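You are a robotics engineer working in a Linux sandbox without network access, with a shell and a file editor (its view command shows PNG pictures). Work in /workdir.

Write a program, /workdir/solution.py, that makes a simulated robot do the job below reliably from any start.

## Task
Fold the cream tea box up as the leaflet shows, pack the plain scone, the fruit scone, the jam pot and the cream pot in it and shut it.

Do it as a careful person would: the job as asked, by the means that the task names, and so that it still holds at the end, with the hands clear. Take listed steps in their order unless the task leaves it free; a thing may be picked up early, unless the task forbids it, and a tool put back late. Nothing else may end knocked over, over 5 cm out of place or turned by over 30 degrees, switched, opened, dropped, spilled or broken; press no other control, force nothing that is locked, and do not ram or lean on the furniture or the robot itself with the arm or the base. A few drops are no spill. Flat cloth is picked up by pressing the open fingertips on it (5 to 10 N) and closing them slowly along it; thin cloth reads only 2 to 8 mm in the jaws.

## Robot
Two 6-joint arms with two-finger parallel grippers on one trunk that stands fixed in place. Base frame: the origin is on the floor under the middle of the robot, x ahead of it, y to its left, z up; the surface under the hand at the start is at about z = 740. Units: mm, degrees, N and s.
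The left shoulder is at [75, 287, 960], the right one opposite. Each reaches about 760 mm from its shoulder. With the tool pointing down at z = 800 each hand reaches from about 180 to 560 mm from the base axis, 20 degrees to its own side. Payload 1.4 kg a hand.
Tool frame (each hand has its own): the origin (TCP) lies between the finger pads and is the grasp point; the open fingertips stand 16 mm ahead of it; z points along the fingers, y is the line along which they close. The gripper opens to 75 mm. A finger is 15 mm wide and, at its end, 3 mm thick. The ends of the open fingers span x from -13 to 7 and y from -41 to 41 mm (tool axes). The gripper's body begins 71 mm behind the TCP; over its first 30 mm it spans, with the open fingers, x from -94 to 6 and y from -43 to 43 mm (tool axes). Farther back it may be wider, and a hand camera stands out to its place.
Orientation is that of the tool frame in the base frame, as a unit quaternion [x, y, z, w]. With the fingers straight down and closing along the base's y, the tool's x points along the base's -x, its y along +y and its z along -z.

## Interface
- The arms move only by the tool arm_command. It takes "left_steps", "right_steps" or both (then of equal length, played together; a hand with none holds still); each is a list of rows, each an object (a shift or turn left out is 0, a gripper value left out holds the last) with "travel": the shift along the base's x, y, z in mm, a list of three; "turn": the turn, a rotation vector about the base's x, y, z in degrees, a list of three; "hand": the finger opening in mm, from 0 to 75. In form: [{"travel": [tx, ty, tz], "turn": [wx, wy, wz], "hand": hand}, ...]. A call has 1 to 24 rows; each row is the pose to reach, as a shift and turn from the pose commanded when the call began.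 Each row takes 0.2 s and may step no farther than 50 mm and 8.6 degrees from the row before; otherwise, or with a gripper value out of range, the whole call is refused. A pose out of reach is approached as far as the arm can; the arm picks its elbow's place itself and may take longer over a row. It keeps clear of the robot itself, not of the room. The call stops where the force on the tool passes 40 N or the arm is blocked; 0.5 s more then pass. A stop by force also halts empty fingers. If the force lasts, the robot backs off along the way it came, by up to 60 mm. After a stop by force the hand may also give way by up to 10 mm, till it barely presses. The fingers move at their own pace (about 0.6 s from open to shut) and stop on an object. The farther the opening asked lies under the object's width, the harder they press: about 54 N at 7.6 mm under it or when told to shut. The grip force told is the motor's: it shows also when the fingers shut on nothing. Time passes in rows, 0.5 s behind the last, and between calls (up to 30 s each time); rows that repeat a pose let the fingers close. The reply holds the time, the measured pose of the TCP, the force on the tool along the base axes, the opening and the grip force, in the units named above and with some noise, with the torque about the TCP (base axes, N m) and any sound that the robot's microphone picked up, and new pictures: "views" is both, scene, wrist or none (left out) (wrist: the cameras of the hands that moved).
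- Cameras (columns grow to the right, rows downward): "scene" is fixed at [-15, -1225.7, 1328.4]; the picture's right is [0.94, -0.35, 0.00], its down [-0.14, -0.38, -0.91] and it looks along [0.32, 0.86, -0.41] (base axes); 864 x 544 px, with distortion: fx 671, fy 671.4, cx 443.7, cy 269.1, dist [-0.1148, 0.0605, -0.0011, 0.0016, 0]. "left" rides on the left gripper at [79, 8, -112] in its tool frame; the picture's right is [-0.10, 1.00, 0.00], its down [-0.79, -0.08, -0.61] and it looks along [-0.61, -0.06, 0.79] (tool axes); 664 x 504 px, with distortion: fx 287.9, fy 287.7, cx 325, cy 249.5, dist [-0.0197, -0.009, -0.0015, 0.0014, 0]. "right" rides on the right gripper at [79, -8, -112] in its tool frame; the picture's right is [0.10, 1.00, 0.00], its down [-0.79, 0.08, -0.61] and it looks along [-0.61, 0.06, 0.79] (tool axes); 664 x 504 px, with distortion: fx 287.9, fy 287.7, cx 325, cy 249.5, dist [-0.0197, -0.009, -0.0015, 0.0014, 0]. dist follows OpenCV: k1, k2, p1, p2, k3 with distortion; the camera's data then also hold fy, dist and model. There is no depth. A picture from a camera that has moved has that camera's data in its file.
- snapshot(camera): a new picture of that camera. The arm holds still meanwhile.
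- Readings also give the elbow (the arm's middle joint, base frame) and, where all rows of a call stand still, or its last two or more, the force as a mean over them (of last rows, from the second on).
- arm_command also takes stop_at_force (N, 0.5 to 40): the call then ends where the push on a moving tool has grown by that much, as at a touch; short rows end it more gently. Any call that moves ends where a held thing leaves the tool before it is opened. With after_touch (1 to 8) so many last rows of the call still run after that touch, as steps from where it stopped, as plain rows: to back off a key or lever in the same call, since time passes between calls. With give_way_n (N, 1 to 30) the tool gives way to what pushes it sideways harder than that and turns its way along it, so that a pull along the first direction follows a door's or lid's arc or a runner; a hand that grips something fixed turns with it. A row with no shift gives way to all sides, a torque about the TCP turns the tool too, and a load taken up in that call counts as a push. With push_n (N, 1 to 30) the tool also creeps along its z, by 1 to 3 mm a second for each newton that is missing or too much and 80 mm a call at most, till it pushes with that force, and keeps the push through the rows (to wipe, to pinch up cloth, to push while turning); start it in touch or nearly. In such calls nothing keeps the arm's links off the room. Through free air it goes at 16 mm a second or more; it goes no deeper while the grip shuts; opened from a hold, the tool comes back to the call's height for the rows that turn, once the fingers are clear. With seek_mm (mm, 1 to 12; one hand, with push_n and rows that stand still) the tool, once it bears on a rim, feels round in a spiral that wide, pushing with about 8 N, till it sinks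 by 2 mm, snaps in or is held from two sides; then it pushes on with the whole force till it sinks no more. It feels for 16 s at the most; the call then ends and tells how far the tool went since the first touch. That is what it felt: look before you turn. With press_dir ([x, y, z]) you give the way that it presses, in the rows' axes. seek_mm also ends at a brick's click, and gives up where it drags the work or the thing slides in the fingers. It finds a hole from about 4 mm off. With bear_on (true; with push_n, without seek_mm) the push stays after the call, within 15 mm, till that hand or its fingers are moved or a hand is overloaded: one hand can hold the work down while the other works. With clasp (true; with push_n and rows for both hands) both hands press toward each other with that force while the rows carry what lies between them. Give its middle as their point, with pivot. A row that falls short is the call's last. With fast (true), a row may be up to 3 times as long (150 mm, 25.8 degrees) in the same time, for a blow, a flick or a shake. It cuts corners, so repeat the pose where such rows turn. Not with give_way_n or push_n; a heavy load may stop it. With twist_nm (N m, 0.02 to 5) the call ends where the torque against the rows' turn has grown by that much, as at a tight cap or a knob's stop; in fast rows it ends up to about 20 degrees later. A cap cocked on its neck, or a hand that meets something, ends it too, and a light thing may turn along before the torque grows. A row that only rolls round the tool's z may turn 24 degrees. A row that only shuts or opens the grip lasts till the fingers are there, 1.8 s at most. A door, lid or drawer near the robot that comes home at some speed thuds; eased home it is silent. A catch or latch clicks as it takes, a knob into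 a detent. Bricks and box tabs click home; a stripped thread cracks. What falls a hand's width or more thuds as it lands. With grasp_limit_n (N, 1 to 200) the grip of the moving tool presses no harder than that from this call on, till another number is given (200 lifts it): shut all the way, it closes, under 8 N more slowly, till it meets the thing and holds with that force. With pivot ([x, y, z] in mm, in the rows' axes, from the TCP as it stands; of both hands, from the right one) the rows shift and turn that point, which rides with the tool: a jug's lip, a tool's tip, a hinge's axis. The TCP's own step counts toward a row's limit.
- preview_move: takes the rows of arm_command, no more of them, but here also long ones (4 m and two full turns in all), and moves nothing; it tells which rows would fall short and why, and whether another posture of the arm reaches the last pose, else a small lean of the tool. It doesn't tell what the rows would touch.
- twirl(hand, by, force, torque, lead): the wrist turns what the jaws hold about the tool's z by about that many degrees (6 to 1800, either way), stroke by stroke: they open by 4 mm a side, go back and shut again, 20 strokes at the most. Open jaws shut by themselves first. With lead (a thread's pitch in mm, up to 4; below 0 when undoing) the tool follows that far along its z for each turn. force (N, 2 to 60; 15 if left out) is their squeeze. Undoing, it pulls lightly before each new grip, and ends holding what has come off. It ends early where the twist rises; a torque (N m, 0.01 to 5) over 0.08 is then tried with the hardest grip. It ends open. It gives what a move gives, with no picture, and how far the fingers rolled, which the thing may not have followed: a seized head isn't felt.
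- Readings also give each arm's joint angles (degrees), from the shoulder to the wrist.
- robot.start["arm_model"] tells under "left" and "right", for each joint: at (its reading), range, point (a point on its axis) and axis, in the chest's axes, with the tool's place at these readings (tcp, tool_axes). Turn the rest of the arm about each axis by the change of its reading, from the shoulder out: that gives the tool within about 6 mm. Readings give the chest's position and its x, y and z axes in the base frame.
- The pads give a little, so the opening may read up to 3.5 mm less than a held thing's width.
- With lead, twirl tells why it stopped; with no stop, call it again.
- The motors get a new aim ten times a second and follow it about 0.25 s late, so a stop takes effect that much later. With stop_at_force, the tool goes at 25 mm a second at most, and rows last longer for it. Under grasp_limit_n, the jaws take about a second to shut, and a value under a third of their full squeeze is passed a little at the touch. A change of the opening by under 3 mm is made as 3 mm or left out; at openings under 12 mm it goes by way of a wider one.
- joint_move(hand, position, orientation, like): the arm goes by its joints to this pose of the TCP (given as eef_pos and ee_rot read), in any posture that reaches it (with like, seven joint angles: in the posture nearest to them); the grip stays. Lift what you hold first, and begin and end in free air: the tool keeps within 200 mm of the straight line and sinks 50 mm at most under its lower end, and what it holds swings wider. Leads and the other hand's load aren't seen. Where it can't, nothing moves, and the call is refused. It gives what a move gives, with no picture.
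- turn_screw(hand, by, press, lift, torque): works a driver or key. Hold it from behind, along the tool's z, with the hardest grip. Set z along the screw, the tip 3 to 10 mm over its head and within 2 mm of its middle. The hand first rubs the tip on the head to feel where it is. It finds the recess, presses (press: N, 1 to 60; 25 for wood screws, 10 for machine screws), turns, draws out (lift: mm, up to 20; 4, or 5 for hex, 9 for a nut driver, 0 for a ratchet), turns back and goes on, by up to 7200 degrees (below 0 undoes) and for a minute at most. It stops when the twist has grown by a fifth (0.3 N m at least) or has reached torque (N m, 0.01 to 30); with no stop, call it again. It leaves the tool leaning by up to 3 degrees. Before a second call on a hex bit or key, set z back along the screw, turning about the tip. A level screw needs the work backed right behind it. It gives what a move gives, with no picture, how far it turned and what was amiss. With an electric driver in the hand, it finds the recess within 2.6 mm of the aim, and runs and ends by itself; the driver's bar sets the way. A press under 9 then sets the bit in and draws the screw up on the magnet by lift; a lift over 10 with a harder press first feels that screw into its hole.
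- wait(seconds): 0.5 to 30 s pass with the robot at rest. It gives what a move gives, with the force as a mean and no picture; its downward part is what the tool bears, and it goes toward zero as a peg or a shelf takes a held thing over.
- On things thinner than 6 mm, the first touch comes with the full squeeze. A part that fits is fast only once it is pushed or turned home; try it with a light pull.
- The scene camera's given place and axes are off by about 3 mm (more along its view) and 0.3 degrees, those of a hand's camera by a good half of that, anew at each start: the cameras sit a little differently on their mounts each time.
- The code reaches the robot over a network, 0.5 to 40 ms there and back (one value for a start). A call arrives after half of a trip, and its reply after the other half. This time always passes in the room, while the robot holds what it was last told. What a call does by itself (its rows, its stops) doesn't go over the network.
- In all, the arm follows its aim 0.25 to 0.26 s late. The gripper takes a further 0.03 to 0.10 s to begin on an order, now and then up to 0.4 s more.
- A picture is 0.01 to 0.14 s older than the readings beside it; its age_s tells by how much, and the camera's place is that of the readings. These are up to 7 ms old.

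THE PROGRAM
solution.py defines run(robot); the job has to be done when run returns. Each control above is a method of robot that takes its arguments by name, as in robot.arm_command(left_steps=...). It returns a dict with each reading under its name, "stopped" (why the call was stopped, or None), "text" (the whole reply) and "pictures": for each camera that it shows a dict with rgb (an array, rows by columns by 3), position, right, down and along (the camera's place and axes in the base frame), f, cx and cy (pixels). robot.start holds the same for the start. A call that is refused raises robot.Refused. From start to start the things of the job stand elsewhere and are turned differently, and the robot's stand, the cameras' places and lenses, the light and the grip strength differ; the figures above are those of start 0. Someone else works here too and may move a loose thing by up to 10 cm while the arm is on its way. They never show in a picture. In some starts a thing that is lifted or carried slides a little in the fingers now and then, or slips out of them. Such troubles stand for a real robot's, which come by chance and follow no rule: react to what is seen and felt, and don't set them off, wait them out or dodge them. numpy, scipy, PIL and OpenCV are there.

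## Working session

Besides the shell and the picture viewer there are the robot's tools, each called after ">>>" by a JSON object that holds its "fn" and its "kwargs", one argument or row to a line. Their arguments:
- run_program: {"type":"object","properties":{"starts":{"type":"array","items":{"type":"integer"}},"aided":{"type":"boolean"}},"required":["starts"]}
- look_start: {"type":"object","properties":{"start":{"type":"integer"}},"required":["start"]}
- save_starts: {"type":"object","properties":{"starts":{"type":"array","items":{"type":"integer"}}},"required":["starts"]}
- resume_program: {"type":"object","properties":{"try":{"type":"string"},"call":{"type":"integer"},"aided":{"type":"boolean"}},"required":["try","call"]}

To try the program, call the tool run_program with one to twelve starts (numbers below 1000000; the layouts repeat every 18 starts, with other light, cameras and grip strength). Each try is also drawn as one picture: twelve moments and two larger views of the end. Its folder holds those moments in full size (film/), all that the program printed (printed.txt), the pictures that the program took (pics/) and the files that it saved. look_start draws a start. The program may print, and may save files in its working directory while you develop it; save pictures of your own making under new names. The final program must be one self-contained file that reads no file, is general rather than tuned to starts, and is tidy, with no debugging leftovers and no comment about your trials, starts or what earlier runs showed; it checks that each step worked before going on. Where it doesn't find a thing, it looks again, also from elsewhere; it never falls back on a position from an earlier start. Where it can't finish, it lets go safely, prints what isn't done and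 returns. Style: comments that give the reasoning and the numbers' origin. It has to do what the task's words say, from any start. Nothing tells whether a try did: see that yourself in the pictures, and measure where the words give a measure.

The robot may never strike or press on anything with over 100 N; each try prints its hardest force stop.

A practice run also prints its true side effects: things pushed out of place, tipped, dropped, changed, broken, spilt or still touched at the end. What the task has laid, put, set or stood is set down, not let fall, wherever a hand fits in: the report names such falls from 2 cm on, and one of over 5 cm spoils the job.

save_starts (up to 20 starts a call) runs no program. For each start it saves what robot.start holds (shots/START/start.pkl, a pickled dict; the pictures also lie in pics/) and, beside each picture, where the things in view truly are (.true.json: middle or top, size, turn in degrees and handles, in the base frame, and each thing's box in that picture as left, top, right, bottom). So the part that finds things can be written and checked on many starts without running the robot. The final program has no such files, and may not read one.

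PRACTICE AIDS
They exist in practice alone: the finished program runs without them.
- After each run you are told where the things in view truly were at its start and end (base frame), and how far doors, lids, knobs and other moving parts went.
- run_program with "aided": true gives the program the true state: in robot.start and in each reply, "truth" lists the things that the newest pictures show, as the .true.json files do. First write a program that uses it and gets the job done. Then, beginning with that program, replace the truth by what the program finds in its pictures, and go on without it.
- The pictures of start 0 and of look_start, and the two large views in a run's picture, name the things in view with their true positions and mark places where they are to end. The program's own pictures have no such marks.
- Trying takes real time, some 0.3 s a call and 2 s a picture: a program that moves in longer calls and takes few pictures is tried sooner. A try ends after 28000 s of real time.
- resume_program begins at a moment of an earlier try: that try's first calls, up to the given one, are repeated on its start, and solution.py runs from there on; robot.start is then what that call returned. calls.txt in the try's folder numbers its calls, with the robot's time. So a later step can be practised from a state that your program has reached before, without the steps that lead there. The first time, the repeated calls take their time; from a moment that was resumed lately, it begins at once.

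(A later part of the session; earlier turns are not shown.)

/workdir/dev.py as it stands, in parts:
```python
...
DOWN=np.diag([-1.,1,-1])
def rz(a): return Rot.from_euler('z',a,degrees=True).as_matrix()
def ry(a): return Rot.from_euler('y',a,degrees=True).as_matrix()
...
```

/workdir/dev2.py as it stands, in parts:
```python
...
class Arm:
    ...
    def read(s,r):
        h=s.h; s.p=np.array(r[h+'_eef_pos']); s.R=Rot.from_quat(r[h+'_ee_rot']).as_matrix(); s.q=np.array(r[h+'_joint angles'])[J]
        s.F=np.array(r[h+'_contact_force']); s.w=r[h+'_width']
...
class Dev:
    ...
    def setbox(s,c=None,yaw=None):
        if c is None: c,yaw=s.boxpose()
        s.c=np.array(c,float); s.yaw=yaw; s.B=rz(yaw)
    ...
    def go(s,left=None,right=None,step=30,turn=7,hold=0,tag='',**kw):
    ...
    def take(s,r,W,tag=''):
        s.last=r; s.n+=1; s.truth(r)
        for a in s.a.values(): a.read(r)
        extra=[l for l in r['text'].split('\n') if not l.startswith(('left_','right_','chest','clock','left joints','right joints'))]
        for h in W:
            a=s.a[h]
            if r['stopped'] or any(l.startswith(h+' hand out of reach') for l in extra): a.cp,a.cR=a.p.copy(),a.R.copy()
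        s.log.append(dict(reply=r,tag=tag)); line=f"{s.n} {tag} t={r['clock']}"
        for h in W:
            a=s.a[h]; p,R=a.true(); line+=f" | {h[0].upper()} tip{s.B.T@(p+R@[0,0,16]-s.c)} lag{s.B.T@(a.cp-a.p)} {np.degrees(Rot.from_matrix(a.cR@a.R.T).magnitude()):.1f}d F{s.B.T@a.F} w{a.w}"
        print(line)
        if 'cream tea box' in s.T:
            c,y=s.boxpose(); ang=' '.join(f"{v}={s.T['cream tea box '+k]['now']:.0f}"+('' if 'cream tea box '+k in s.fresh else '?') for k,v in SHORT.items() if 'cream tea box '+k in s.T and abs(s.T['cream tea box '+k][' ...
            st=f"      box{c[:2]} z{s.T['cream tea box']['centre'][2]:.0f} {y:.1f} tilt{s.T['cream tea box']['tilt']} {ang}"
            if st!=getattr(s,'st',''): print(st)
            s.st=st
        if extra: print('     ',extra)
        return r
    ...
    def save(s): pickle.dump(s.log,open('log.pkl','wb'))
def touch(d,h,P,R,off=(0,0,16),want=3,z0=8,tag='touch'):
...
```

```bash
cd /workdir; sed -i "s/s.log.append(dict(reply=r,tag=tag)); line/s.log.append(dict(reply=r,tag=tag,cmd={h:(a.cp.copy(),a.cR.copy()) for h,a in s.a.items()})); line/" dev2.py
python3 - <<'E'
import re
s=open('/workdir/dev2.py').read()
s=s.replace("        print(line)\n","        if tag!='quiet': print(line)\n")
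open('/workdir/dev2.py','w').write(s)
E
cat > solution.py <<'E'
import os,sys
def run(robot):
    sys.path.insert(0,'/workdir')
    import numpy as np
    from dev2 import Dev,DOWN,rx,ry,rz,touch
    d=Dev(robot); d.setbox((445,8,740),-3.6); T=d.tip
    d.go(left=T((-140,190,60),DOWN)+(0,),right=T((-66,-150,160),DOWN)+(66,),tag='quiet')
    z=touch(d,'left',(-140,190,-6),DOWN,want=14,tag='quiet')
    for dx,dy,dz,a in ((12,0,0,0),(-12,0,0,0),(0,12,0,0),(0,-12,0,0),(0,0,-6,0),(8,8,-6,5),(-8,8,-6,-5),(-8,-8,-3,5),(0,0,0,0),(0,0,6,0)):
        d.go(left=T((-140+dx,190+dy,z+dz),rz(a)@DOWN),step=6,hold=4,tag='quiet')
    d.go(left=T((-140,190,40),DOWN),tag='quiet')
    R=lambda a: ry(a)@rz(90)@DOWN
    off=lambda w:(0,-w/2-1.5,16)
    d.go(left=T((-20,250,160),DOWN)+(0,),right=T((-62,-20,60),R(-2.5),off(70))+(70,),tag='quiet')
    z0=touch(d,'right',(-62,-20,-8),R(-2.5),off(70),want=20,tag='quiet')
    d.take(robot.arm_command(right_steps=[{'hand':0}]*3,grasp_limit_n=12),['right'],'pinch')
    w=d.a['right'].w; x=-62-(70-w)/2
    for a in (2,6,10,15,20,25,30):
        d.go(right=T((x,-20,z0),R(a),off(w)),turn=5,tag='tilt')
    d.go(right=T((x,-20,z0),R(a),off(w)),views='both')
    d.go(right=T((x,-20,z0+20),R(a),off(w))+(75,),views='both')
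    d.take(robot.wait(seconds=10),['right'],'wait')
    d.save()
E
```

```text
(no output)
```

>>> {"fn": "run_program", "kwargs": {
  "starts": [0],
  "aided": true
}}

```text
start 0: the program ran to its end; ended at 61 s after 29 calls; force stops 1, the hardest at 42 N; side effects: none; picture: runs/011_start0/film.png
truly, at the start (base frame, mm): cream tea box middle [443.0, 8.0, 741.0], turned 176.0 degrees; plain scone middle [447.0, 347.0, 760.0], turned 157.0 degrees; cream tea box inside top [442.0, 6.0, 743.0], turned 176.0 degrees; fruit scone middle [530.0, 312.0, 760.0], turned -163.0 degrees; jam pot middle [465.0, -460.0, 760.0], turned 110.0 degrees; cream pot middle [380.0, -490.0, 759.0], turned 110.0 degrees; cream tea box right back ear middle [330.0, -95.0, 741.0], turned to 0.0 degrees (shut 90.0, open 0.0); cream tea box right lid wing middle [333.0, -205.0, 741.0], turned to 0.0 degrees (shut 90.0, open 0.0); cream tea box right front ear middle [344.0, 127.0, 741.0], turned to -0.0 degrees (shut 90.0, open 0.0); cream tea box right side middle [337.0, 15.0, 741.0], turned to 0.0 degrees (shut 90.0, open 0.0); cream tea box lid middle [429.0, -208.0, 741.0], turned to 0.0 degrees (shut 90.0, open 0.0); cream tea box back wall middle [436.0, -103.0, 741.0], turned to -0.0 degrees (shut 90.0, open 0.0); cream tea box front wall middle [450.0, 118.0, 741.0], turned to -0.0 degrees (shut 90.0, open 0.0); cream tea box wall top middle [451.0, 143.0, 741.0], turned to 0.0 degrees (shut 90.0, open 0.0); cream tea box lid flap middle [423.0, -309.0, 741.0], turned to 0.0 degrees (shut 90.0, open 0.0); cream tea box inner wall middle [453.0, 168.0, 741.0], turned to 0.0 degrees (shut 90.0, open 0.0)
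truly, at the end (base frame, mm): cream tea box middle [462.0, 29.0, 741.0], turned 175.0 degrees; plain scone middle [447.0, 347.0, 760.0], turned 157.0 degrees; cream tea box inside top [462.0, 28.0, 743.0], turned 175.0 degrees; fruit scone middle [530.0, 312.0, 760.0], turned -163.0 degrees; jam pot middle [465.0, -460.0, 760.0], turned 110.0 degrees; cream pot middle [380.0, -490.0, 759.0], turned 110.0 degrees; cream tea box right side middle [357.0, 39.0, 744.0], turned to 5.8 degrees (shut 90.0, open 0.0); cream tea box right back ear middle [347.0, -71.0, 744.0], turned to 0.3 degrees (shut 90.0, open 0.0); cream tea box back wall middle [452.0, -81.0, 741.0], turned to 0.0 degrees (shut 90.0, open 0.0); cream tea box right front ear middle [367.0, 151.0, 744.0], turned to 0.6 degrees (shut 90.0, open 0.0); cream tea box front wall middle [472.0, 140.0, 742.0], turned to 0.7 degrees (shut 90.0, open 0.0); cream tea box wall top middle [474.0, 164.0, 742.0], turned to -0.1 degrees (shut 90.0, open 0.0); cream tea box inner wall middle [476.0, 189.0, 742.0], turned to -0.0 degrees (shut 90.0, open 0.0); scone tray middle [488.0, 329.0, 745.0], turned -113.0 degrees; cream tea box right lid wing middle [346.0, -180.0, 742.0], turned to 0.1 degrees (shut 90.0, open 0.0); cream tea box left side middle [567.0, 20.0, 742.0], turned to 0.1 degrees (shut 90.0, open 0.0)
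truly, parts that move: cream tea box right back ear turns from 90 (shut) to 0 (open) degrees: 0 at the start, 0 to 0.3 on the way, 0.3 at the end; cream tea box right lid wing turns from 90 (shut) to 0 (open) degrees: 0 at the start, 0 to 0.1 on the way, 0.1 at the end; cream tea box right front ear turns from 90 (shut) to 0 (open) degrees: -0 at the start, -0 to 0.6 on the way, 0.6 at the end; cream tea box right side turns from 90 (shut) to 0 (open) degrees: 0 at the start, 0 to 24 on the way, 5.8 at the end; cream tea box lid turns from 90 (shut) to 0 (open) degrees: 0 at the start, 0 to 0 on the way, 0 at the end; cream tea box back wall turns from 90 (shut) to 0 (open) degrees: -0 at the start, -0 to 0.2 on the way, 0 at the end; cream tea box front wall turns from 90 (shut) to 0 (open) degrees: -0 at the start, -0 to 0.9 on the way, 0.7 at the end; cream tea box wall top turns from 90 (shut) to 0 (open) degrees: 0 at the start, -0.1 to 0 on the way, -0.1 at the end
      box[443.   8.] z741 -3.4 tilt0 
19 pinch t=39.6 | R tip[-100.2  -21.8   -6.1] lag[  1.8   1.6 -11.6] 0.8d F[-2.7  0.3 20.7] w61.4
      box[440.   8.] z741 -3.4 tilt0 
20 tilt t=40.8 | R tip[-100.2  -21.7   -3.5] lag[  1.9   1.4 -11.2] 1.1d F[-3.9  1.8 16.9] w60.8
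      box[440.   8.] z741 -3.4 tilt0 RS=6
21 tilt t=41.6 | R tip[-100.5  -21.3   -1.8] lag[  2.4   1.  -10.7] 1.0d F[-5.2 -0.  17.1] w60.7
      box[440.   8.] z741 -3.4 tilt0 RS=11
22 tilt t=42.4 | R tip[-99.8 -21.5   0.7] lag[  2.1   1.3 -11.1] 1.0d F[-5.  -0.2 16.8] w60.1
      box[440.   8.] z741 -3.4 tilt0 RS=17
23 tilt t=43.3 | R tip[-99.6 -21.2   3.6] lag[  2.3   1.1 -11.2] 0.7d F[-3.8  0.2 15.3] w59.6
      box[440.   8.] z741 -3.4 tilt0 RS=24
24 tilt t=44.9 | R tip[-95.1 -20.9   3.9] lag[-1.2  0.9 -8.9] 0.8d F[ 4.   3.8 11.7] w38.2
      box[436.   9.] z741 -2.9 tilt0 RS=6
25 tilt t=47.3 | R tip[-95.1 -21.   -0.9] lag[-0.3  1.  -1.5] 0.4d F[-3.2 -3.1  3.9] w0.0
      box[428.   9.] z741 -2.3 tilt0 RS=6
   WARN tilt right margin -1.5 [ 40.6  79.8  31.7  89.5  68.  -44.7]
26 tilt t=48.3 | R tip[-86.9 -10.1  -1.2] lag[-6.8 -9.1  0.7] 3.7d F[-9.1 -7.9  6.1] w0.0
      box[437.  18.] z741 -3.4 tilt0 RS=6
   WARN  right margin -1.5 [ 40.6  79.8  31.7  89.5  68.  -44.7]
27  t=49.0 | R tip[-86.   -9.   -1.6] lag[ -7.7 -10.2   1.1] 4.0d F[-9.4 -7.9 10.9] w0.0
   WARN  right margin -4.3 [ 40.6  78.1  30.6  92.3  68.  -44.7]
28  t=50.1 | R tip[-89.9  11.2  15. ] lag[0. 0. 0.] 0.0d F[4.3 4.8 4.9] w63.2
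      box[462.  29.] z741 -5.1 tilt0 RS=6 RFE=1 FW=1
      ['right hand out of reach, approached as far as the arm can: row 1 (row 1: joint 4 at its end (1 is at the shoulder); short by 20.0 mm and 0.0 degrees)', 'stops so far: 1, the hardest at 42 N', 'stopped in row 1 (right hand): the force on the tool passed its limit at 42 N (the readings are from after the stop); the commanded pose is now the measured one']
29 wait t=60.6 | R tip[-91.    5.8  11.8] lag[1.1 5.1 3.3] 1.5d F[1.7 1.6 0.2] w44.6
      ['stops so far: 1, the hardest at 42 N']
```

```bash
cd /workdir && ls && cat dev.py dev2.py kin.py && cat solution.py
```

```text
__pycache__
dev.py
dev2.py
kin.py
pics
runs
sheet.py
shots
solution.py
start0
vis.py
import numpy as np, pickle, math
from scipy.spatial.transform import Rotation as Rot
DOWN=np.diag([-1.,1,-1])
def rz(a): return Rot.from_euler('z',a,degrees=True).as_matrix()
def ry(a): return Rot.from_euler('y',a,degrees=True).as_matrix()
def rx(a): return Rot.from_euler('x',a,degrees=True).as_matrix()
class Dev:
    def __init__(s,robot):
        s.r=robot; s.last=robot.start; s.log=[]
        s.p={h:np.array(robot.start[h+'_eef_pos'],float) for h in('left','right')}
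        s.R={h:Rot.from_quat(robot.start[h+'_ee_rot']).as_matrix() for h in('left','right')}
    def go(s,goals,step=30,turn=7,hold=0,hand={},**kw):
        n=1
        for h,(p,R) in goals.items():
            n=max(n,np.linalg.norm(np.array(p)-s.p[h])/step,np.degrees(Rot.from_matrix(R@s.R[h].T).magnitude())/turn)
        n=math.ceil(n)
        p0={h:s.p[h].copy() for h in goals}; R0={h:s.R[h].copy() for h in goals}
        fr=[(i+1)/n for i in range(n)]+[1]*hold
        while fr:
            ch,fr=fr[:24],fr[24:]
            args={}
            for h,(p,R) in goals.items():
                rows=[]
                for f in ch:
                    pp=p0[h]+f*(np.array(p)-p0[h]); RR=Rot.from_rotvec(f*Rot.from_matrix(R@R0[h].T).as_rotvec()).as_matrix()@R0[h]
                    row={'travel':(pp-s.p[h]).tolist(),'turn':np.degrees(Rot.from_matrix(RR@s.R[h].T).as_rotvec()).tolist()}
                    if h in hand: row['hand']=hand[h]
                    rows.append(row)
                args[h+'_steps']=rows; s.p[h]=pp; s.R[h]=RR
            k=dict(kw)
            if fr: k.pop('views',None)
            s.last=s.r.arm_command(**args,**k)
            s.log.append(dict(reply=s.last,cp={h:s.p[h].copy() for h in s.p},cR={h:s.R[h].copy() for h in s.p}))
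            if s.last['stopped']: print('STOPPED',s.last['stopped']); break
        return s.last
    def save(s): pickle.dump(s.log,open('log.pkl','wb'))
import numpy as np, pickle, math, re
from scipy.spatial.transform import Rotation as Rot
from kin import Kin,J
from dev import DOWN,rx,ry,rz
np.set_printoptions(suppress=True,linewidth=200,precision=1)
CAL0={'left':dict(dq=[-0.24,0.79,-2.36,-0.66,-0.3,4.57],sag=[0.23,1.73,11.85,1.19],base=[-7.68,3.35,0.75],tool=[0.57,1.51,0.89]),
      'right':dict(dq=[0.73,-0.32,-0.18,0.99,1.28,-4.45],sag=[0.51,0.86,8.73,3.98],base=[8.8,1.24,1.2],tool=[0.67,0.5,4.8])}
SHORT={'right side':'RS','left side':'LS','right front ear':'RFE','left front ear':'LFE','right back ear':'RBE','left back ear':'LBE','front wall':'FW','wall top':'WT','inner wall':'IW','back wall':'BW','lid':'LID','lid flap':'FL','right lid wing':'RW','left lid wing':'LW'}
class Arm:
    def __init__(s,start,h,cal):
        s.h=h; s.k=Kin(start,h); s.cal=cal; s.read(start); s.cp,s.cR=s.p.copy(),s.R.copy()
    def read(s,r):
        h=s.h; s.p=np.array(r[h+'_eef_pos']); s.R=Rot.from_quat(r[h+'_ee_rot']).as_matrix(); s.q=np.array(r[h+'_joint angles'])[J]
        s.F=np.array(r[h+'_contact_force']); s.w=r[h+'_width']
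    def err(s,q):
        p,R,P,A=s.k.fk(q,True); c=s.cal; dq=np.radians(c['dq'])
        com=[(P[1]+P[2])/2,(P[2]+P[3])/2,P[3],P[4],p+R@[-44,0,-90]]; ms=[1.2,1.0,.4,.4,.7]; link=[1,2,3,4,5]
        tau=np.array([sum(m*np.cross(c_-P[j],[0,0,-9.81e-3])@A[j] for c_,m,l in zip(com,ms,link) if l>=j) for j in range(6)])
        dq[1:5]+=np.radians(c['sag'])*tau[1:5]*0.1
        return (dq[:,None]*np.cross(A,p-P)).sum(0)+c['base']+R@c['tool'],Rot.from_rotvec(dq@A).as_matrix()
    def true(s):
        dp,dR=s.err(s.q); return s.p+dp,dR@s.R
    def aim(s):
        q,_,_=s.k.ik(s.cp,s.cR,s.q); dp,dR=s.err(q); return s.cp+dp,dR@s.cR
    def toread(s,p,R,q):
        pp,RR=p,R
        for i in range(2):
            q,e,m=s.k.ik(pp,RR,q); dp,dR=s.err(q); pp,RR=p-dp,dR.T@R
        return pp,RR,q,e,m
class Dev:
    def __init__(s,robot,cal=CAL0):
        s.r=robot; s.last=robot.start; s.log=[]; s.a={h:Arm(robot.start,h,cal[h]) for h in('left','right')}; s.T={}; s.truth(robot.start); s.setbox(); s.n=0
    def truth(s,r):
        s.fresh=set()
        for t in r.get('truth') or []: s.T[t['name']]=t; s.fresh.add(t['name'])
    def boxpose(s):
        b=s.T['cream tea box']; c=np.array(b['centre']); yaw=(b['yaw'])%360-180
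        for n,sg in (('cream tea box back wall',-1),('cream tea box front wall',1)):
            if n in s.fresh:
                a=s.T[n]['axis']; y2=np.degrees(np.arctan2(sg*a[1],sg*a[0])); yaw=np.clip(y2,yaw-.5,yaw+.5)
        return np.array([c[0],c[1],740.]),yaw
    def setbox(s,c=None,yaw=None):
        if c is None: c,yaw=s.boxpose()
        s.c=np.array(c,float); s.yaw=yaw; s.B=rz(yaw)
    def tip(s,P,R,off=(0,0,16)):
        "box-frame place of a tool point and box-frame orientation -> true TCP pose"
        Rw=s.B@R; return s.c+s.B@np.array(P,float)-Rw@np.array(off,float),Rw
    def go(s,left=None,right=None,step=30,turn=7,hold=0,tag='',**kw):
        "left/right: list of (p,R[,hand]) true TCP poses"
        W={h:([w] if isinstance(w,tuple) else w) for h,w in(('left',left),('right',right)) if w is not None}
        cur={h:s.a[h].aim() for h in W}; rows={h:[] for h in W}
        for i in range(max(len(w) for w in W.values())):
            g={h:W[h][min(i,len(W[h])-1)] for h in W}
            n=math.ceil(max([1e-3]+[max(np.linalg.norm(g[h][0]-cur[h][0])/step,np.degrees(Rot.from_matrix(g[h][1]@cur[h][1].T).magnitude())/turn) for h in W]))
            for h in W:
                p0,R0=cur[h]; rv=Rot.from_matrix(g[h][1]@R0.T).as_rotvec()
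                for j in range(1,n+1): rows[h].append((p0+(g[h][0]-p0)*j/n,Rot.from_rotvec(rv*j/n).as_matrix()@R0,g[h][2] if len(g[h])>2 else None))
                cur[h]=(np.array(g[h][0],float),g[h][1])
        for h in W:
            q=s.a[h].q; out=[]; worst=(99,None)
            for p,R,w in rows[h]:
                pp,RR,q,e,m=s.a[h].toread(p,R,q); out.append((pp,RR,w)); m=m if e<1 else -e
                if m<worst[0]: worst=(m,q)
            if worst[0]<1: print('   WARN',tag,h,'margin',round(worst[0],1),worst[1])
            rows[h]=out+[out[-1]]*hold
        N=len(next(iter(rows.values())))
        for i in range(0,N,24):
            args={}
            for h in W:
                a=s.a[h]; args[h+'_steps']=[dict(travel=(p-a.cp).tolist(),turn=np.degrees(Rot.from_matrix(R@a.cR.T).as_rotvec()).tolist(),**({} if w is None else {'hand':float(w)})) for p,R,w in rows[h][i:i+24]]
                a.cp,a.cR=rows[h][i:i+24][-1][:2]
            k=dict(kw)
            if i+24<N: k.pop('views',None)
            r=s.take(s.r.arm_command(**args,**k),W,tag)
            if r['stopped']: break
        return r
    def take(s,r,W,tag=''):
        s.last=r; s.n+=1; s.truth(r)
        for a in s.a.values(): a.read(r)
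        extra=[l for l in r['text'].split('\n') if not l.startswith(('left_','right_','chest','clock','left joints','right joints'))]
        for h in W:
            a=s.a[h]
            if r['stopped'] or any(l.startswith(h+' hand out of reach') for l in extra): a.cp,a.cR=a.p.copy(),a.R.copy()
        s.log.append(dict(reply=r,tag=tag,cmd={h:(a.cp.copy(),a.cR.copy()) for h,a in s.a.items()})); line=f"{s.n} {tag} t={r['clock']}"
        for h in W:
            a=s.a[h]; p,R=a.true(); line+=f" | {h[0].upper()} tip{s.B.T@(p+R@[0,0,16]-s.c)} lag{s.B.T@(a.cp-a.p)} {np.degrees(Rot.from_matrix(a.cR@a.R.T).magnitude()):.1f}d F{s.B.T@a.F} w{a.w}"
        if tag!='quiet': print(line)
        if 'cream tea box' in s.T:
            c,y=s.boxpose(); ang=' '.join(f"{v}={s.T['cream tea box '+k]['now']:.0f}"+('' if 'cream tea box '+k in s.fresh else '?') for k,v in SHORT.items() if 'cream tea box '+k in s.T and abs(s.T['cream tea box '+k]['now'])>.5)
            st=f"      box{c[:2]} z{s.T['cream tea box']['centre'][2]:.0f} {y:.1f} tilt{s.T['cream tea box']['tilt']} {ang}"
            if st!=getattr(s,'st',''): print(st)
            s.st=st
        if extra: print('     ',extra)
        return r
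    def grip(s,h,w,**kw):
        return s.take(s.r.arm_command(**{h+'_steps':[{'hand':w}]},**kw),[h],'grip')
    def save(s): pickle.dump(s.log,open('log.pkl','wb'))
def touch(d,h,P,R,off=(0,0,16),want=3,z0=8,tag='touch'):
    "lower the tip at box place P (x,y) until it presses with about `want` N; returns commanded z"
    a=d.a[h]; d.go(**{h:d.tip((P[0],P[1],z0),R,off)},hold=2,tag=tag); f0=a.F[2]; z=P[2] if len(P)>2 else 0
    for i in range(8):
        d.go(**{h:d.tip((P[0],P[1],z),R,off)},step=6,hold=2,tag=tag)
        f=a.F[2]-f0
        if f>max(3,want-1.5): break
        z-=2 if f<2 else (want-f)/1.6+.3
    return z+(f-want)/1.6
import numpy as np
from scipy.spatial.transform import Rotation as Rot
J=[0,1,3,4,5,6]
def rod(a,t):
    K=np.array([[0,-a[2],a[1]],[a[2],0,-a[0]],[-a[1],a[0],0]])
    return np.eye(3)+np.sin(t)*K+(1-np.cos(t))*K@K
class Kin:
    def __init__(s,start,side):
        m=start['arm_model'][side]; c=np.array(start['chest position'])
        s.at=np.array(m['at'])[J]; s.rng=np.array(m['range'])[J]; s.pt=np.array(m['point'])[J]+c
        s.ax=np.array(m['axis'])[J]; s.ax/=np.linalg.norm(s.ax,axis=1)[:,None]
        s.tcp=np.array(m['tcp'])+c; u,_,v=np.linalg.svd(np.array(m['tool_axes']).T); s.R=u@v
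    def fk(s,q,full=False):
        R=np.eye(3);t=np.zeros(3);P=[];A=[]
        for i in range(6):
            P.append(R@s.pt[i]+t);A.append(R@s.ax[i])
            r=rod(s.ax[i],np.radians(q[i]-s.at[i])); t=t+R@(s.pt[i]-r@s.pt[i]); R=R@r
        p=R@s.tcp+t
        return (p,R@s.R,np.array(P),np.array(A)) if full else (p,R@s.R)
    def ik(s,p,R,q=None):
        q=s.at.copy() if q is None else np.array(q,float)
        for it in range(60):
            pp,RR,P,A=s.fk(q,True)
            e=np.r_[p-pp,200*Rot.from_matrix(R@RR.T).as_rotvec()]
            if np.abs(e).max()<0.02: break
            Jm=np.r_[np.cross(A,pp-P).T,200*A.T]
            dq=np.degrees(np.linalg.solve(Jm.T@Jm+25*np.eye(6),Jm.T@e)); dq*=min(1,20/np.abs(dq).max())
            q=q+dq
        return q,np.linalg.norm(e),min((q-s.rng[:,0]).min(),(s.rng[:,1]-q).min())
import os,sys
def run(robot):
    sys.path.insert(0,'/workdir')
    import numpy as np
    from dev2 import Dev,DOWN,rx,ry,rz,touch
    d=Dev(robot); d.setbox((445,8,740),-3.6); T=d.tip
    d.go(left=T((-140,190,60),DOWN)+(0,),right=T((-66,-150,160),DOWN)+(66,),tag='quiet')
    z=touch(d,'left',(-140,190,-6),DOWN,want=14,tag='quiet')
    for dx,dy,dz,a in ((12,0,0,0),(-12,0,0,0),(0,12,0,0),(0,-12,0,0),(0,0,-6,0),(8,8,-6,5),(-8,8,-6,-5),(-8,-8,-3,5),(0,0,0,0),(0,0,6,0)):
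        d.go(left=T((-140+dx,190+dy,z+dz),rz(a)@DOWN),step=6,hold=4,tag='quiet')
    d.go(left=T((-140,190,40),DOWN),tag='quiet')
    R=lambda a: ry(a)@rz(90)@DOWN
    off=lambda w:(0,-w/2-1.5,16)
    d.go(left=T((-20,250,160),DOWN)+(0,),right=T((-62,-20,60),R(-2.5),off(70))+(70,),tag='quiet')
    z0=touch(d,'right',(-62,-20,-8),R(-2.5),off(70),want=20,tag='quiet')
    d.take(robot.arm_command(right_steps=[{'hand':0}]*3,grasp_limit_n=12),['right'],'pinch')
    w=d.a['right'].w; x=-62-(70-w)/2
    for a in (2,6,10,15,20,25,30):
        d.go(right=T((x,-20,z0),R(a),off(w)),turn=5,tag='tilt')
    d.go(right=T((x,-20,z0),R(a),off(w)),views='both')
    d.go(right=T((x,-20,z0+20),R(a),off(w))+(75,),views='both')
    d.take(robot.wait(seconds=10),['right'],'wait')
    d.save()
```

View /workdir/start0/pics/000_scene.png

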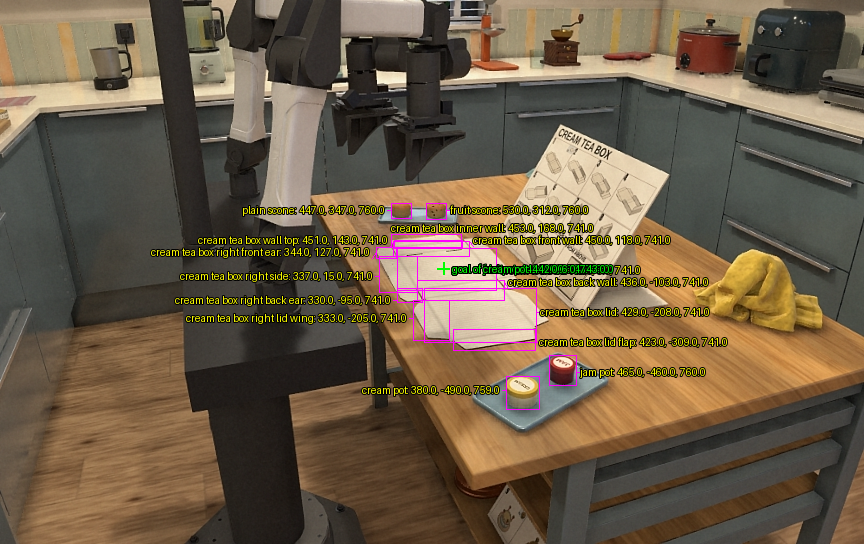

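```bash
cd /workdir && ls runs runs/011_start0 runs/011_start0/pics runs/011_start0/film pics; cat vis.py; cat runs/011_start0/printed.txt | tail -50
```

```text
pics:

runs:
002_start0
003_start0
003_start1
004_start0
005_start0
006_start0
007_start0
008_start0
009_start0
010_start0
011_start0

runs/011_start0:
calls.txt
film
film.png
log.pkl
pics
printed.txt
solution.py

runs/011_start0/film:
00_0s.png
01_6s.png
02_12s.png
03_18s.png
04_23s.png
05_29s.png
06_40s.png
07_45s.png
08_49s.png
09_50s.png
10_61s.png
11_61s.png

runs/011_start0/pics:
000_left.json
000_left.png
000_right.json
000_right.png
000_scene.json
000_scene.png
034_right.json
034_right.png
034_scene.json
034_scene.png
035_right.json
035_right.png
035_scene.json
035_scene.png
import numpy as np, cv2, json
from PIL import Image
from scipy.spatial.transform import Rotation as Rot
def load(path):
    c=json.load(open(path+'.json')); c={k:(np.array(v) if isinstance(v,list) else v) for k,v in c.items()}
    c['rgb']=np.array(Image.open(path+'.png').convert('RGB')); return c
def camR(c):
    M=np.array([c['right'],c['down'],c['along']]).T
    u,_,v=np.linalg.svd(M); return u@v
def projc(c,Q):
    x=Q[...,0]/Q[...,2]; y=Q[...,1]/Q[...,2]; k1,k2,p1,p2,k3=c['dist']; r2=x*x+y*y
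    f=1+k1*r2+k2*r2*r2+k3*r2**3
    xd=x*f+2*p1*x*y+p2*(r2+2*x*x); yd=y*f+p1*(r2+2*y*y)+2*p2*x*y
    return np.stack([c['f']*xd+c['cx'],c['fy']*yd+c['cy']],-1)
def proj(c,P,R=None,t=None):
    R=camR(c) if R is None else R; t=c['position'] if t is None else t
    return projc(c,(np.asarray(P,float)-t)@R)
def rect(c,centre,yaw,xr=(-140,140),yr=(-350,200),res=3,z=742.7,R=None,t=None):
    X,Y=np.meshgrid(np.arange(xr[1],xr[0],-1/res),np.arange(yr[1],yr[0],-1/res),indexing='ij')
    a=np.radians(yaw)
    P=np.stack([centre[0]+X*np.cos(a)-Y*np.sin(a),centre[1]+X*np.sin(a)+Y*np.cos(a),z+0*X],-1)
    uv=proj(c,P,R,t).astype(np.float32)
    return cv2.remap(c['rgb'],uv[...,0],uv[...,1],cv2.INTER_CUBIC)

from scipy.optimize import least_squares
HALF=[(0,178.4),(29,178.4),(29,181.2),(63,181.2),(63,178.4),(78,178.4),(81.5,138.7),(81.5,132),(85.2,132),(85.2,89),(86,86),(86.4,139.8),(116,139.8),(125,122),(125,85.6),(127,85.6),(127,-85.6),(125,-85.6),(125,-118),(116,-135.6),(86.4,-135.6),(86,-86),(84,-89),(84,-132.2),(79.5,-132.2),(80,-136.5),(92,-143.5),(104,-158),(113,-177),(113,-282.5),(79.5,-295),(79.5,-300.2),(75,-300.2),(63,-334.3),(0,-334.3)]
def outline(half=None):
    half=HALF if half is None else half
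    return np.array(half[1:-1]+[(-x,y) for x,y in half[-2:0:-1]],float)
def toworld(P,centre,yaw,z=742.7):
    a=np.radians(yaw); P=np.asarray(P,float)
    return np.stack([centre[0]+P[...,0]*np.cos(a)-P[...,1]*np.sin(a),centre[1]+P[...,0]*np.sin(a)+P[...,1]*np.cos(a),z+0*P[...,0]],-1)
def cardness(rgb):
    f=cv2.GaussianBlur(rgb.astype(np.float32),(0,0),0.7)
    return np.log(f[...,2]+8), (f[...,2]+3)/(f[...,0]+3), f
def samples(poly,step=4):
    P=[];N=[]
    for a,b in zip(poly,np.roll(poly,-1,0)):
        L=np.linalg.norm(b-a)
        if L<8: continue
        d=(b-a)/L; n=np.array([-d[1],d[0]])
        m=(a+b)/2
        if 83.5<=abs(m[0])<=86.5 and abs(d[0])<0.1: continue
        for s in np.arange(2.5,L-2,step): P.append(a+s*d); N.append(n)
    return np.array(P),np.array(N)
def fitcam(c,centre,yaw,R=None,t=None,ranges=(40,25,15,8,5,3,3),half=None):
    R=camR(c) if R is None else R; t=np.array(c['position'] if t is None else t,float)
    R0=R.copy();t0=t.copy()
    P,N=samples(outline(half)); W=toworld(P,centre,yaw); W2=toworld(P+N,centre,yaw); D=toworld(P+np.c_[N[:,1],-N[:,0]],centre,yaw)
    lb,ratio,f=cardness(c['rgb']); H,Wd=lb.shape
    dark=cv2.dilate((f.max(2)<70).astype(np.uint8),np.ones((3,3)))
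    dark=cv2.dilate(cv2.morphologyEx(dark,cv2.MORPH_OPEN,np.ones((9,9))),np.ones((7,7)))
    for rg in ranges:
        Q=(W-t)@R; uv=proj(c,W,R,t); tn=proj(c,D,R,t)-uv; n=np.c_[-tn[:,1],tn[:,0]]; n/=np.linalg.norm(n,axis=1)[:,None]
        n*=np.sign(((proj(c,W2,R,t)-uv)*n).sum(1))[:,None]
        ok=(Q[:,2]>20)&(np.abs(Q[:,:2]/Q[:,2:]).max(1)<1.4)&(uv[:,0]>3)&(uv[:,0]<Wd-4)&(uv[:,1]>3)&(uv[:,1]<H-4)
        s=np.arange(-rg-1,rg+1.1,0.5); S=(uv[:,None]+s[None,:,None]*n[:,None]).astype(np.float32)
        S[~ok]=0
        g=lambda im: cv2.remap(im.astype(np.float32),S[...,0],S[...,1],cv2.INTER_LINEAR,borderMode=cv2.BORDER_REPLICATE)
        b=g(f[...,2]); dk=g(dark); rt=g(ratio)
        G=(b[:,:-4]-b[:,4:])/(b[:,:-4]+20)*(dk[:,2:-2]<0.1)*(rt[:,:-4]>0.6)
        G2=(b[:,:-4]-b[:,4:])*(G>0.1)
        k=G2.argmax(1); i=np.arange(len(k)); ok&=(G[i,k]>0.12)&(k>0)&(k<G.shape[1]-1)
        kk=np.clip(k,1,G.shape[1]-2); a0,a1,a2=G2[i,kk-1],G2[i,kk],G2[i,kk+1]
        off=s[2:-2][kk]+0.5*np.clip(0.5*(a0-a2)/(a0-2*a1+a2-1e-6),-1,1)
        tgt=uv+off[:,None]*n
        def res(x):
            RR=Rot.from_rotvec(x[:3]/300).as_matrix()@R
            e=((proj(c,W[ok],RR,t+x[3:])-tgt[ok])*n[ok]).sum(1)
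            pr=np.r_[np.degrees(Rot.from_matrix(RR@R0.T).as_rotvec())/5,(t+x[3:]-t0)/12]*min(rg/6,3)*0.5
            return np.r_[e,pr]
        o=least_squares(res,np.zeros(6),loss='cauchy',f_scale=max(rg/6,0.5))
        R=Rot.from_rotvec(o.x[:3]/300).as_matrix()@R; t=t+o.x[3:]
    e=o.fun[:-6]
    fitcam.last=(W[ok],tgt[ok],n[ok],e)
    return R,t,(np.abs(e)<1).sum(),len(e),np.median(np.abs(e))
      box[443.   8.] z741 -3.4 tilt0 
19 pinch t=39.6 | R tip[-100.2  -21.8   -6.1] lag[  1.8   1.6 -11.6] 0.8d F[-2.7  0.3 20.7] w61.4
      box[440.   8.] z741 -3.4 tilt0 
20 tilt t=40.8 | R tip[-100.2  -21.7   -3.5] lag[  1.9   1.4 -11.2] 1.1d F[-3.9  1.8 16.9] w60.8
      box[440.   8.] z741 -3.4 tilt0 RS=6
21 tilt t=41.6 | R tip[-100.5  -21.3   -1.8] lag[  2.4   1.  -10.7] 1.0d F[-5.2 -0.  17.1] w60.7
      box[440.   8.] z741 -3.4 tilt0 RS=11
22 tilt t=42.4 | R tip[-99.8 -21.5   0.7] lag[  2.1   1.3 -11.1] 1.0d F[-5.  -0.2 16.8] w60.1
      box[440.   8.] z741 -3.4 tilt0 RS=17
23 tilt t=43.3 | R tip[-99.6 -21.2   3.6] lag[  2.3   1.1 -11.2] 0.7d F[-3.8  0.2 15.3] w59.6
      box[440.   8.] z741 -3.4 tilt0 RS=24
24 tilt t=44.9 | R tip[-95.1 -20.9   3.9] lag[-1.2  0.9 -8.9] 0.8d F[ 4.   3.8 11.7] w38.2
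      box[436.   9.] z741 -2.9 tilt0 RS=6
25 tilt t=47.3 | R tip[-95.1 -21.   -0.9] lag[-0.3  1.  -1.5] 0.4d F[-3.2 -3.1  3.9] w0.0
      box[428.   9.] z741 -2.3 tilt0 RS=6
   WARN tilt right margin -1.5 [ 40.6  79.8  31.7  89.5  68.  -44.7]
26 tilt t=48.3 | R tip[-86.9 -10.1  -1.2] lag[-6.8 -9.1  0.7] 3.7d F[-9.1 -7.9  6.1] w0.0
      box[437.  18.] z741 -3.4 tilt0 RS=6
   WARN  right margin -1.5 [ 40.6  79.8  31.7  89.5  68.  -44.7]
27  t=49.0 | R tip[-86.   -9.   -1.6] lag[ -7.7 -10.2   1.1] 4.0d F[-9.4 -7.9 10.9] w0.0
   WARN  right margin -4.3 [ 40.6  78.1  30.6  92.3  68.  -44.7]
28  t=50.1 | R tip[-89.9  11.2  15. ] lag[0. 0. 0.] 0.0d F[4.3 4.8 4.9] w63.2
      box[462.  29.] z741 -5.1 tilt0 RS=6 RFE=1 FW=1
      ['right hand out of reach, approached as far as the arm can: row 1 (row 1: joint 4 at its end (1 is at the shoulder); short by 20.0 mm and 0.0 degrees)', 'stops so far: 1, the hardest at 42 N', 'stopped in row 1 (right hand): the force on the tool passed its limit at 42 N (the readings are from after the stop); the commanded pose is now the measured one']
29 wait t=60.6 | R tip[-91.    5.8  11.8] lag[1.1 5.1 3.3] 1.5d F[1.7 1.6 0.2] w44.6
      ['stops so far: 1, the hardest at 42 N']
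```

View /workdir/start0/pics/000_left.png

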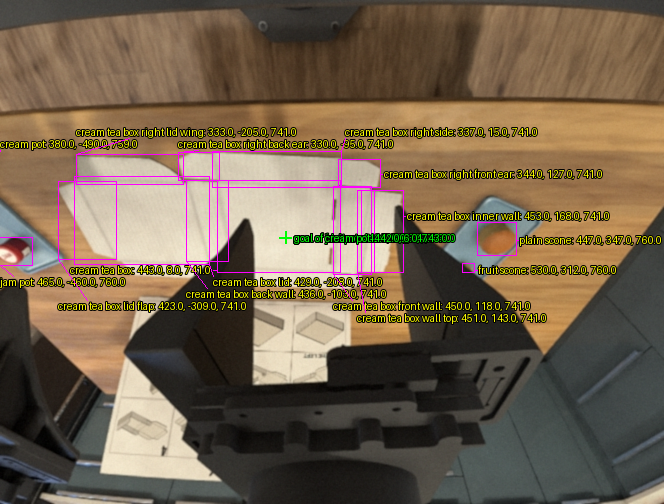

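```bash
cd /workdir && ls runs/002_start0/pics runs/003_start0/pics runs/004_start0/pics /tmp/*.png | head -120; cat shots/0/pics/000_scene.true.json | head -c 5000
```

```text
/tmp/a.png
/tmp/b.png
/tmp/sheet0.png
/tmp/sheet1.png

runs/002_start0/pics:
000_left.json
000_left.png
000_right.json
000_right.png
000_scene.json
000_scene.png
001_left.json
001_left.png
001_right.json
001_right.png
001_scene.json
001_scene.png
002_left.json
002_left.png
003_left.json
003_left.png
004_left.json
004_left.png
005_left.json
005_left.png
007_left.json
007_left.png
008_left.json
008_left.png
009_left.json
009_left.png
009_right.json
009_right.png
009_scene.json
009_scene.png
010_right.json
010_right.png
010_scene.json
010_scene.png

runs/003_start0/pics:
000_left.json
000_left.png
000_right.json
000_right.png
000_scene.json
000_scene.png
002_left.json
002_left.png
002_scene.json
002_scene.png
003_left.json
003_left.png
004_left.json
004_left.png
006_left.json
006_left.png
006_scene.json
006_scene.png
007_left.json
007_left.png
008_left.json
008_left.png
010_left.json
010_left.png
010_scene.json
010_scene.png
011_left.json
011_left.png
012_left.json
012_left.png
013_left.json
013_left.png
013_scene.json
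013_scene.png
014_left.json
014_left.png
015_left.json
015_left.png
016_left.json
016_left.png
016_scene.json
016_scene.png
017_left.json
017_left.png
018_left.json
018_left.png
019_left.json
019_left.png
019_scene.json
019_scene.png
020_left.json
020_left.png
021_left.json
021_left.png
022_left.json
022_left.png
022_scene.json
022_scene.png
023_left.json
023_left.png
024_left.json
024_left.png
026_left.json
026_left.png
026_scene.json
026_scene.png
028_right.json
028_right.png
028_scene.json
028_scene.png
029_right.json
029_right.png
030_right.json
030_right.png
032_right.json
032_right.png
032_scene.json
032_scene.png
{"time_s": 0.0, "things": [{"name": "cream tea box", "centre": [443.0, 8.0, 741.0], "size": [168.0, 178.0, 3.0], "yaw": 176.0, "tilt": 0, "foot_top_z": [740.0, 743.0], "box": [397, 248, 496, 290]}, {"name": "plain scone", "centre": [447.0, 347.0, 760.0], "size": [50.0, 49.0, 30.0], "yaw": 157.0, "tilt": 0, "foot_top_z": [745.0, 775.0], "box": [391, 203, 411, 218]}, {"name": "cream tea box inside", "top": [442.0, 6.0, 743.0], "size": [141.0, 141.0], "yaw": 176.0}, {"name": "fruit scone", "centre": [530.0, 312.0, 760.0], "size": [50.0, 49.0, 30.0], "yaw": -163.0, "tilt": 0, "foot_top_z": [745.0, 775.0], "box": [426, 203, 446, 219]}, {"name": "jam pot", "centre": [465.0, -460.0, 760.0], "size": [40.0, 40.0, 30.0], "yaw": 110.0, "tilt": 0, "foot_top_z": [745.0, 775.0], "box": [549, 355, 576, 385]}, {"name": "cream pot", "centre": [380.0, -490.0, 759.0], "size": [48.0, 48.0, 28.0], "yaw": 110.0, "tilt": 0, "foot_top_z": [745.0, 773.0], "box": [506, 376, 539, 409]}, {"name": "cream tea box right back ear", "centre": [330.0, -95.0, 741.0], "handles": [[333.0, -114.0, 741.0]], "moves": "turns", "axis": [-1.0, 0.06, 0.0], "pivot": [331.0, -71.0, 741.0], "now": 0.0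, "shut_open": [90.0, 0.0], "box": [397, 288, 422, 302]}, {"name": "cream tea box right lid wing", "centre": [333.0, -205.0, 741.0], "handles": [[322.0, -214.0, 741.0]], "moves": "turns", "axis": [0.06, 1.0, 0.0], "pivot": [350.0, -203.0, 741.0], "now": 0.0, "shut_open": [90.0, 0.0], "box": [413, 300, 449, 340]}, {"name": "cream tea box right front ear", "centre": [344.0, 127.0, 741.0], "handles": [[350.0, 148.0, 741.0]], "moves": "turns", "axis": [1.0, -0.06, 0.0], "pivot": [342.0, 100.0, 741.0], "now": -0.0, "shut_open": [90.0, 0.0], "box": [376, 247, 396, 258]}, {"name": "cream tea box right side", "centre": [337.0, 15.0, 741.0], "moves": "turns", "axis": [0.06, 1.0, 0.0], "pivot": [359.0, 13.0, 741.0], "now": 0.0, "shut_open": [90.0, 0.0], "box": [379, 256, 417, 292]}, {"name": "cream tea box lid", "centre": [429.0, -208.0, 741.0], "moves": "turns", "axis": [-1.0, 0.06, 0.0], "pivot": [434.0, -124.0, 741.0], "now": 0.0, "shut_open": [90.0, 0.0], "box": [424, 288, 536, 342]}, {"name": "cream tea box back wall", "centre": [436.0, -103.0, 741.0], "moves": "turns", "axis": [-1.0, 0.06, 0.0], "pivot": [437.0, -81.0, 741.0], "now": -0.0, "shut_open": [90.0, 0.0], "box": [417, 280, 504, 300]}, {"name": "cream tea box front wall", "centre": [450.0, 118.0, 741.0], "moves": "turns", "axis": [1.0, -0.06, 0.0], "pivot": [448.0, 97.0, 741.0], "now": -0.0, "shut_open": [90.0, 0.0], "box": [393, 241, 469, 256]}, {"name": "cream tea box wall top", "centre": [451.0, 143.0, 741.0], "moves": "turns", "axis": [1.0, -0.06, 0.0], "pivot": [451.0, 140.0, 741.0], "now": 0.0, "shut_open": [90.0, 0.0], "box": [394, 240, 462, 248]}, {"name": "cream tea box lid flap", "centre": [423.0, -309.0, 741.0], "handles": [[422.0, -319.0, 741.0]], "moves": "turns", "axis": [-1.0, 0.06, 0.0], "pivot": [424.0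, -292.0, 741.0], "now": 0.0, "shut_open": [90.0, 0.0], "box": [453, 329, 535, 350]}, {"name": "cream tea box inner wall", "centre": [453.0, 168.0, 741.0], "handles": [[453.0, 181.0, 741.0]], "moves": "turns", "axis": [1.0, -0.06, 0.0], "pivot": [451.0, 147.0, 741.0], "now": 0.0, "shut_open": [90.0, 0.0], "box": [391, 234, 461, 247]}]}
```

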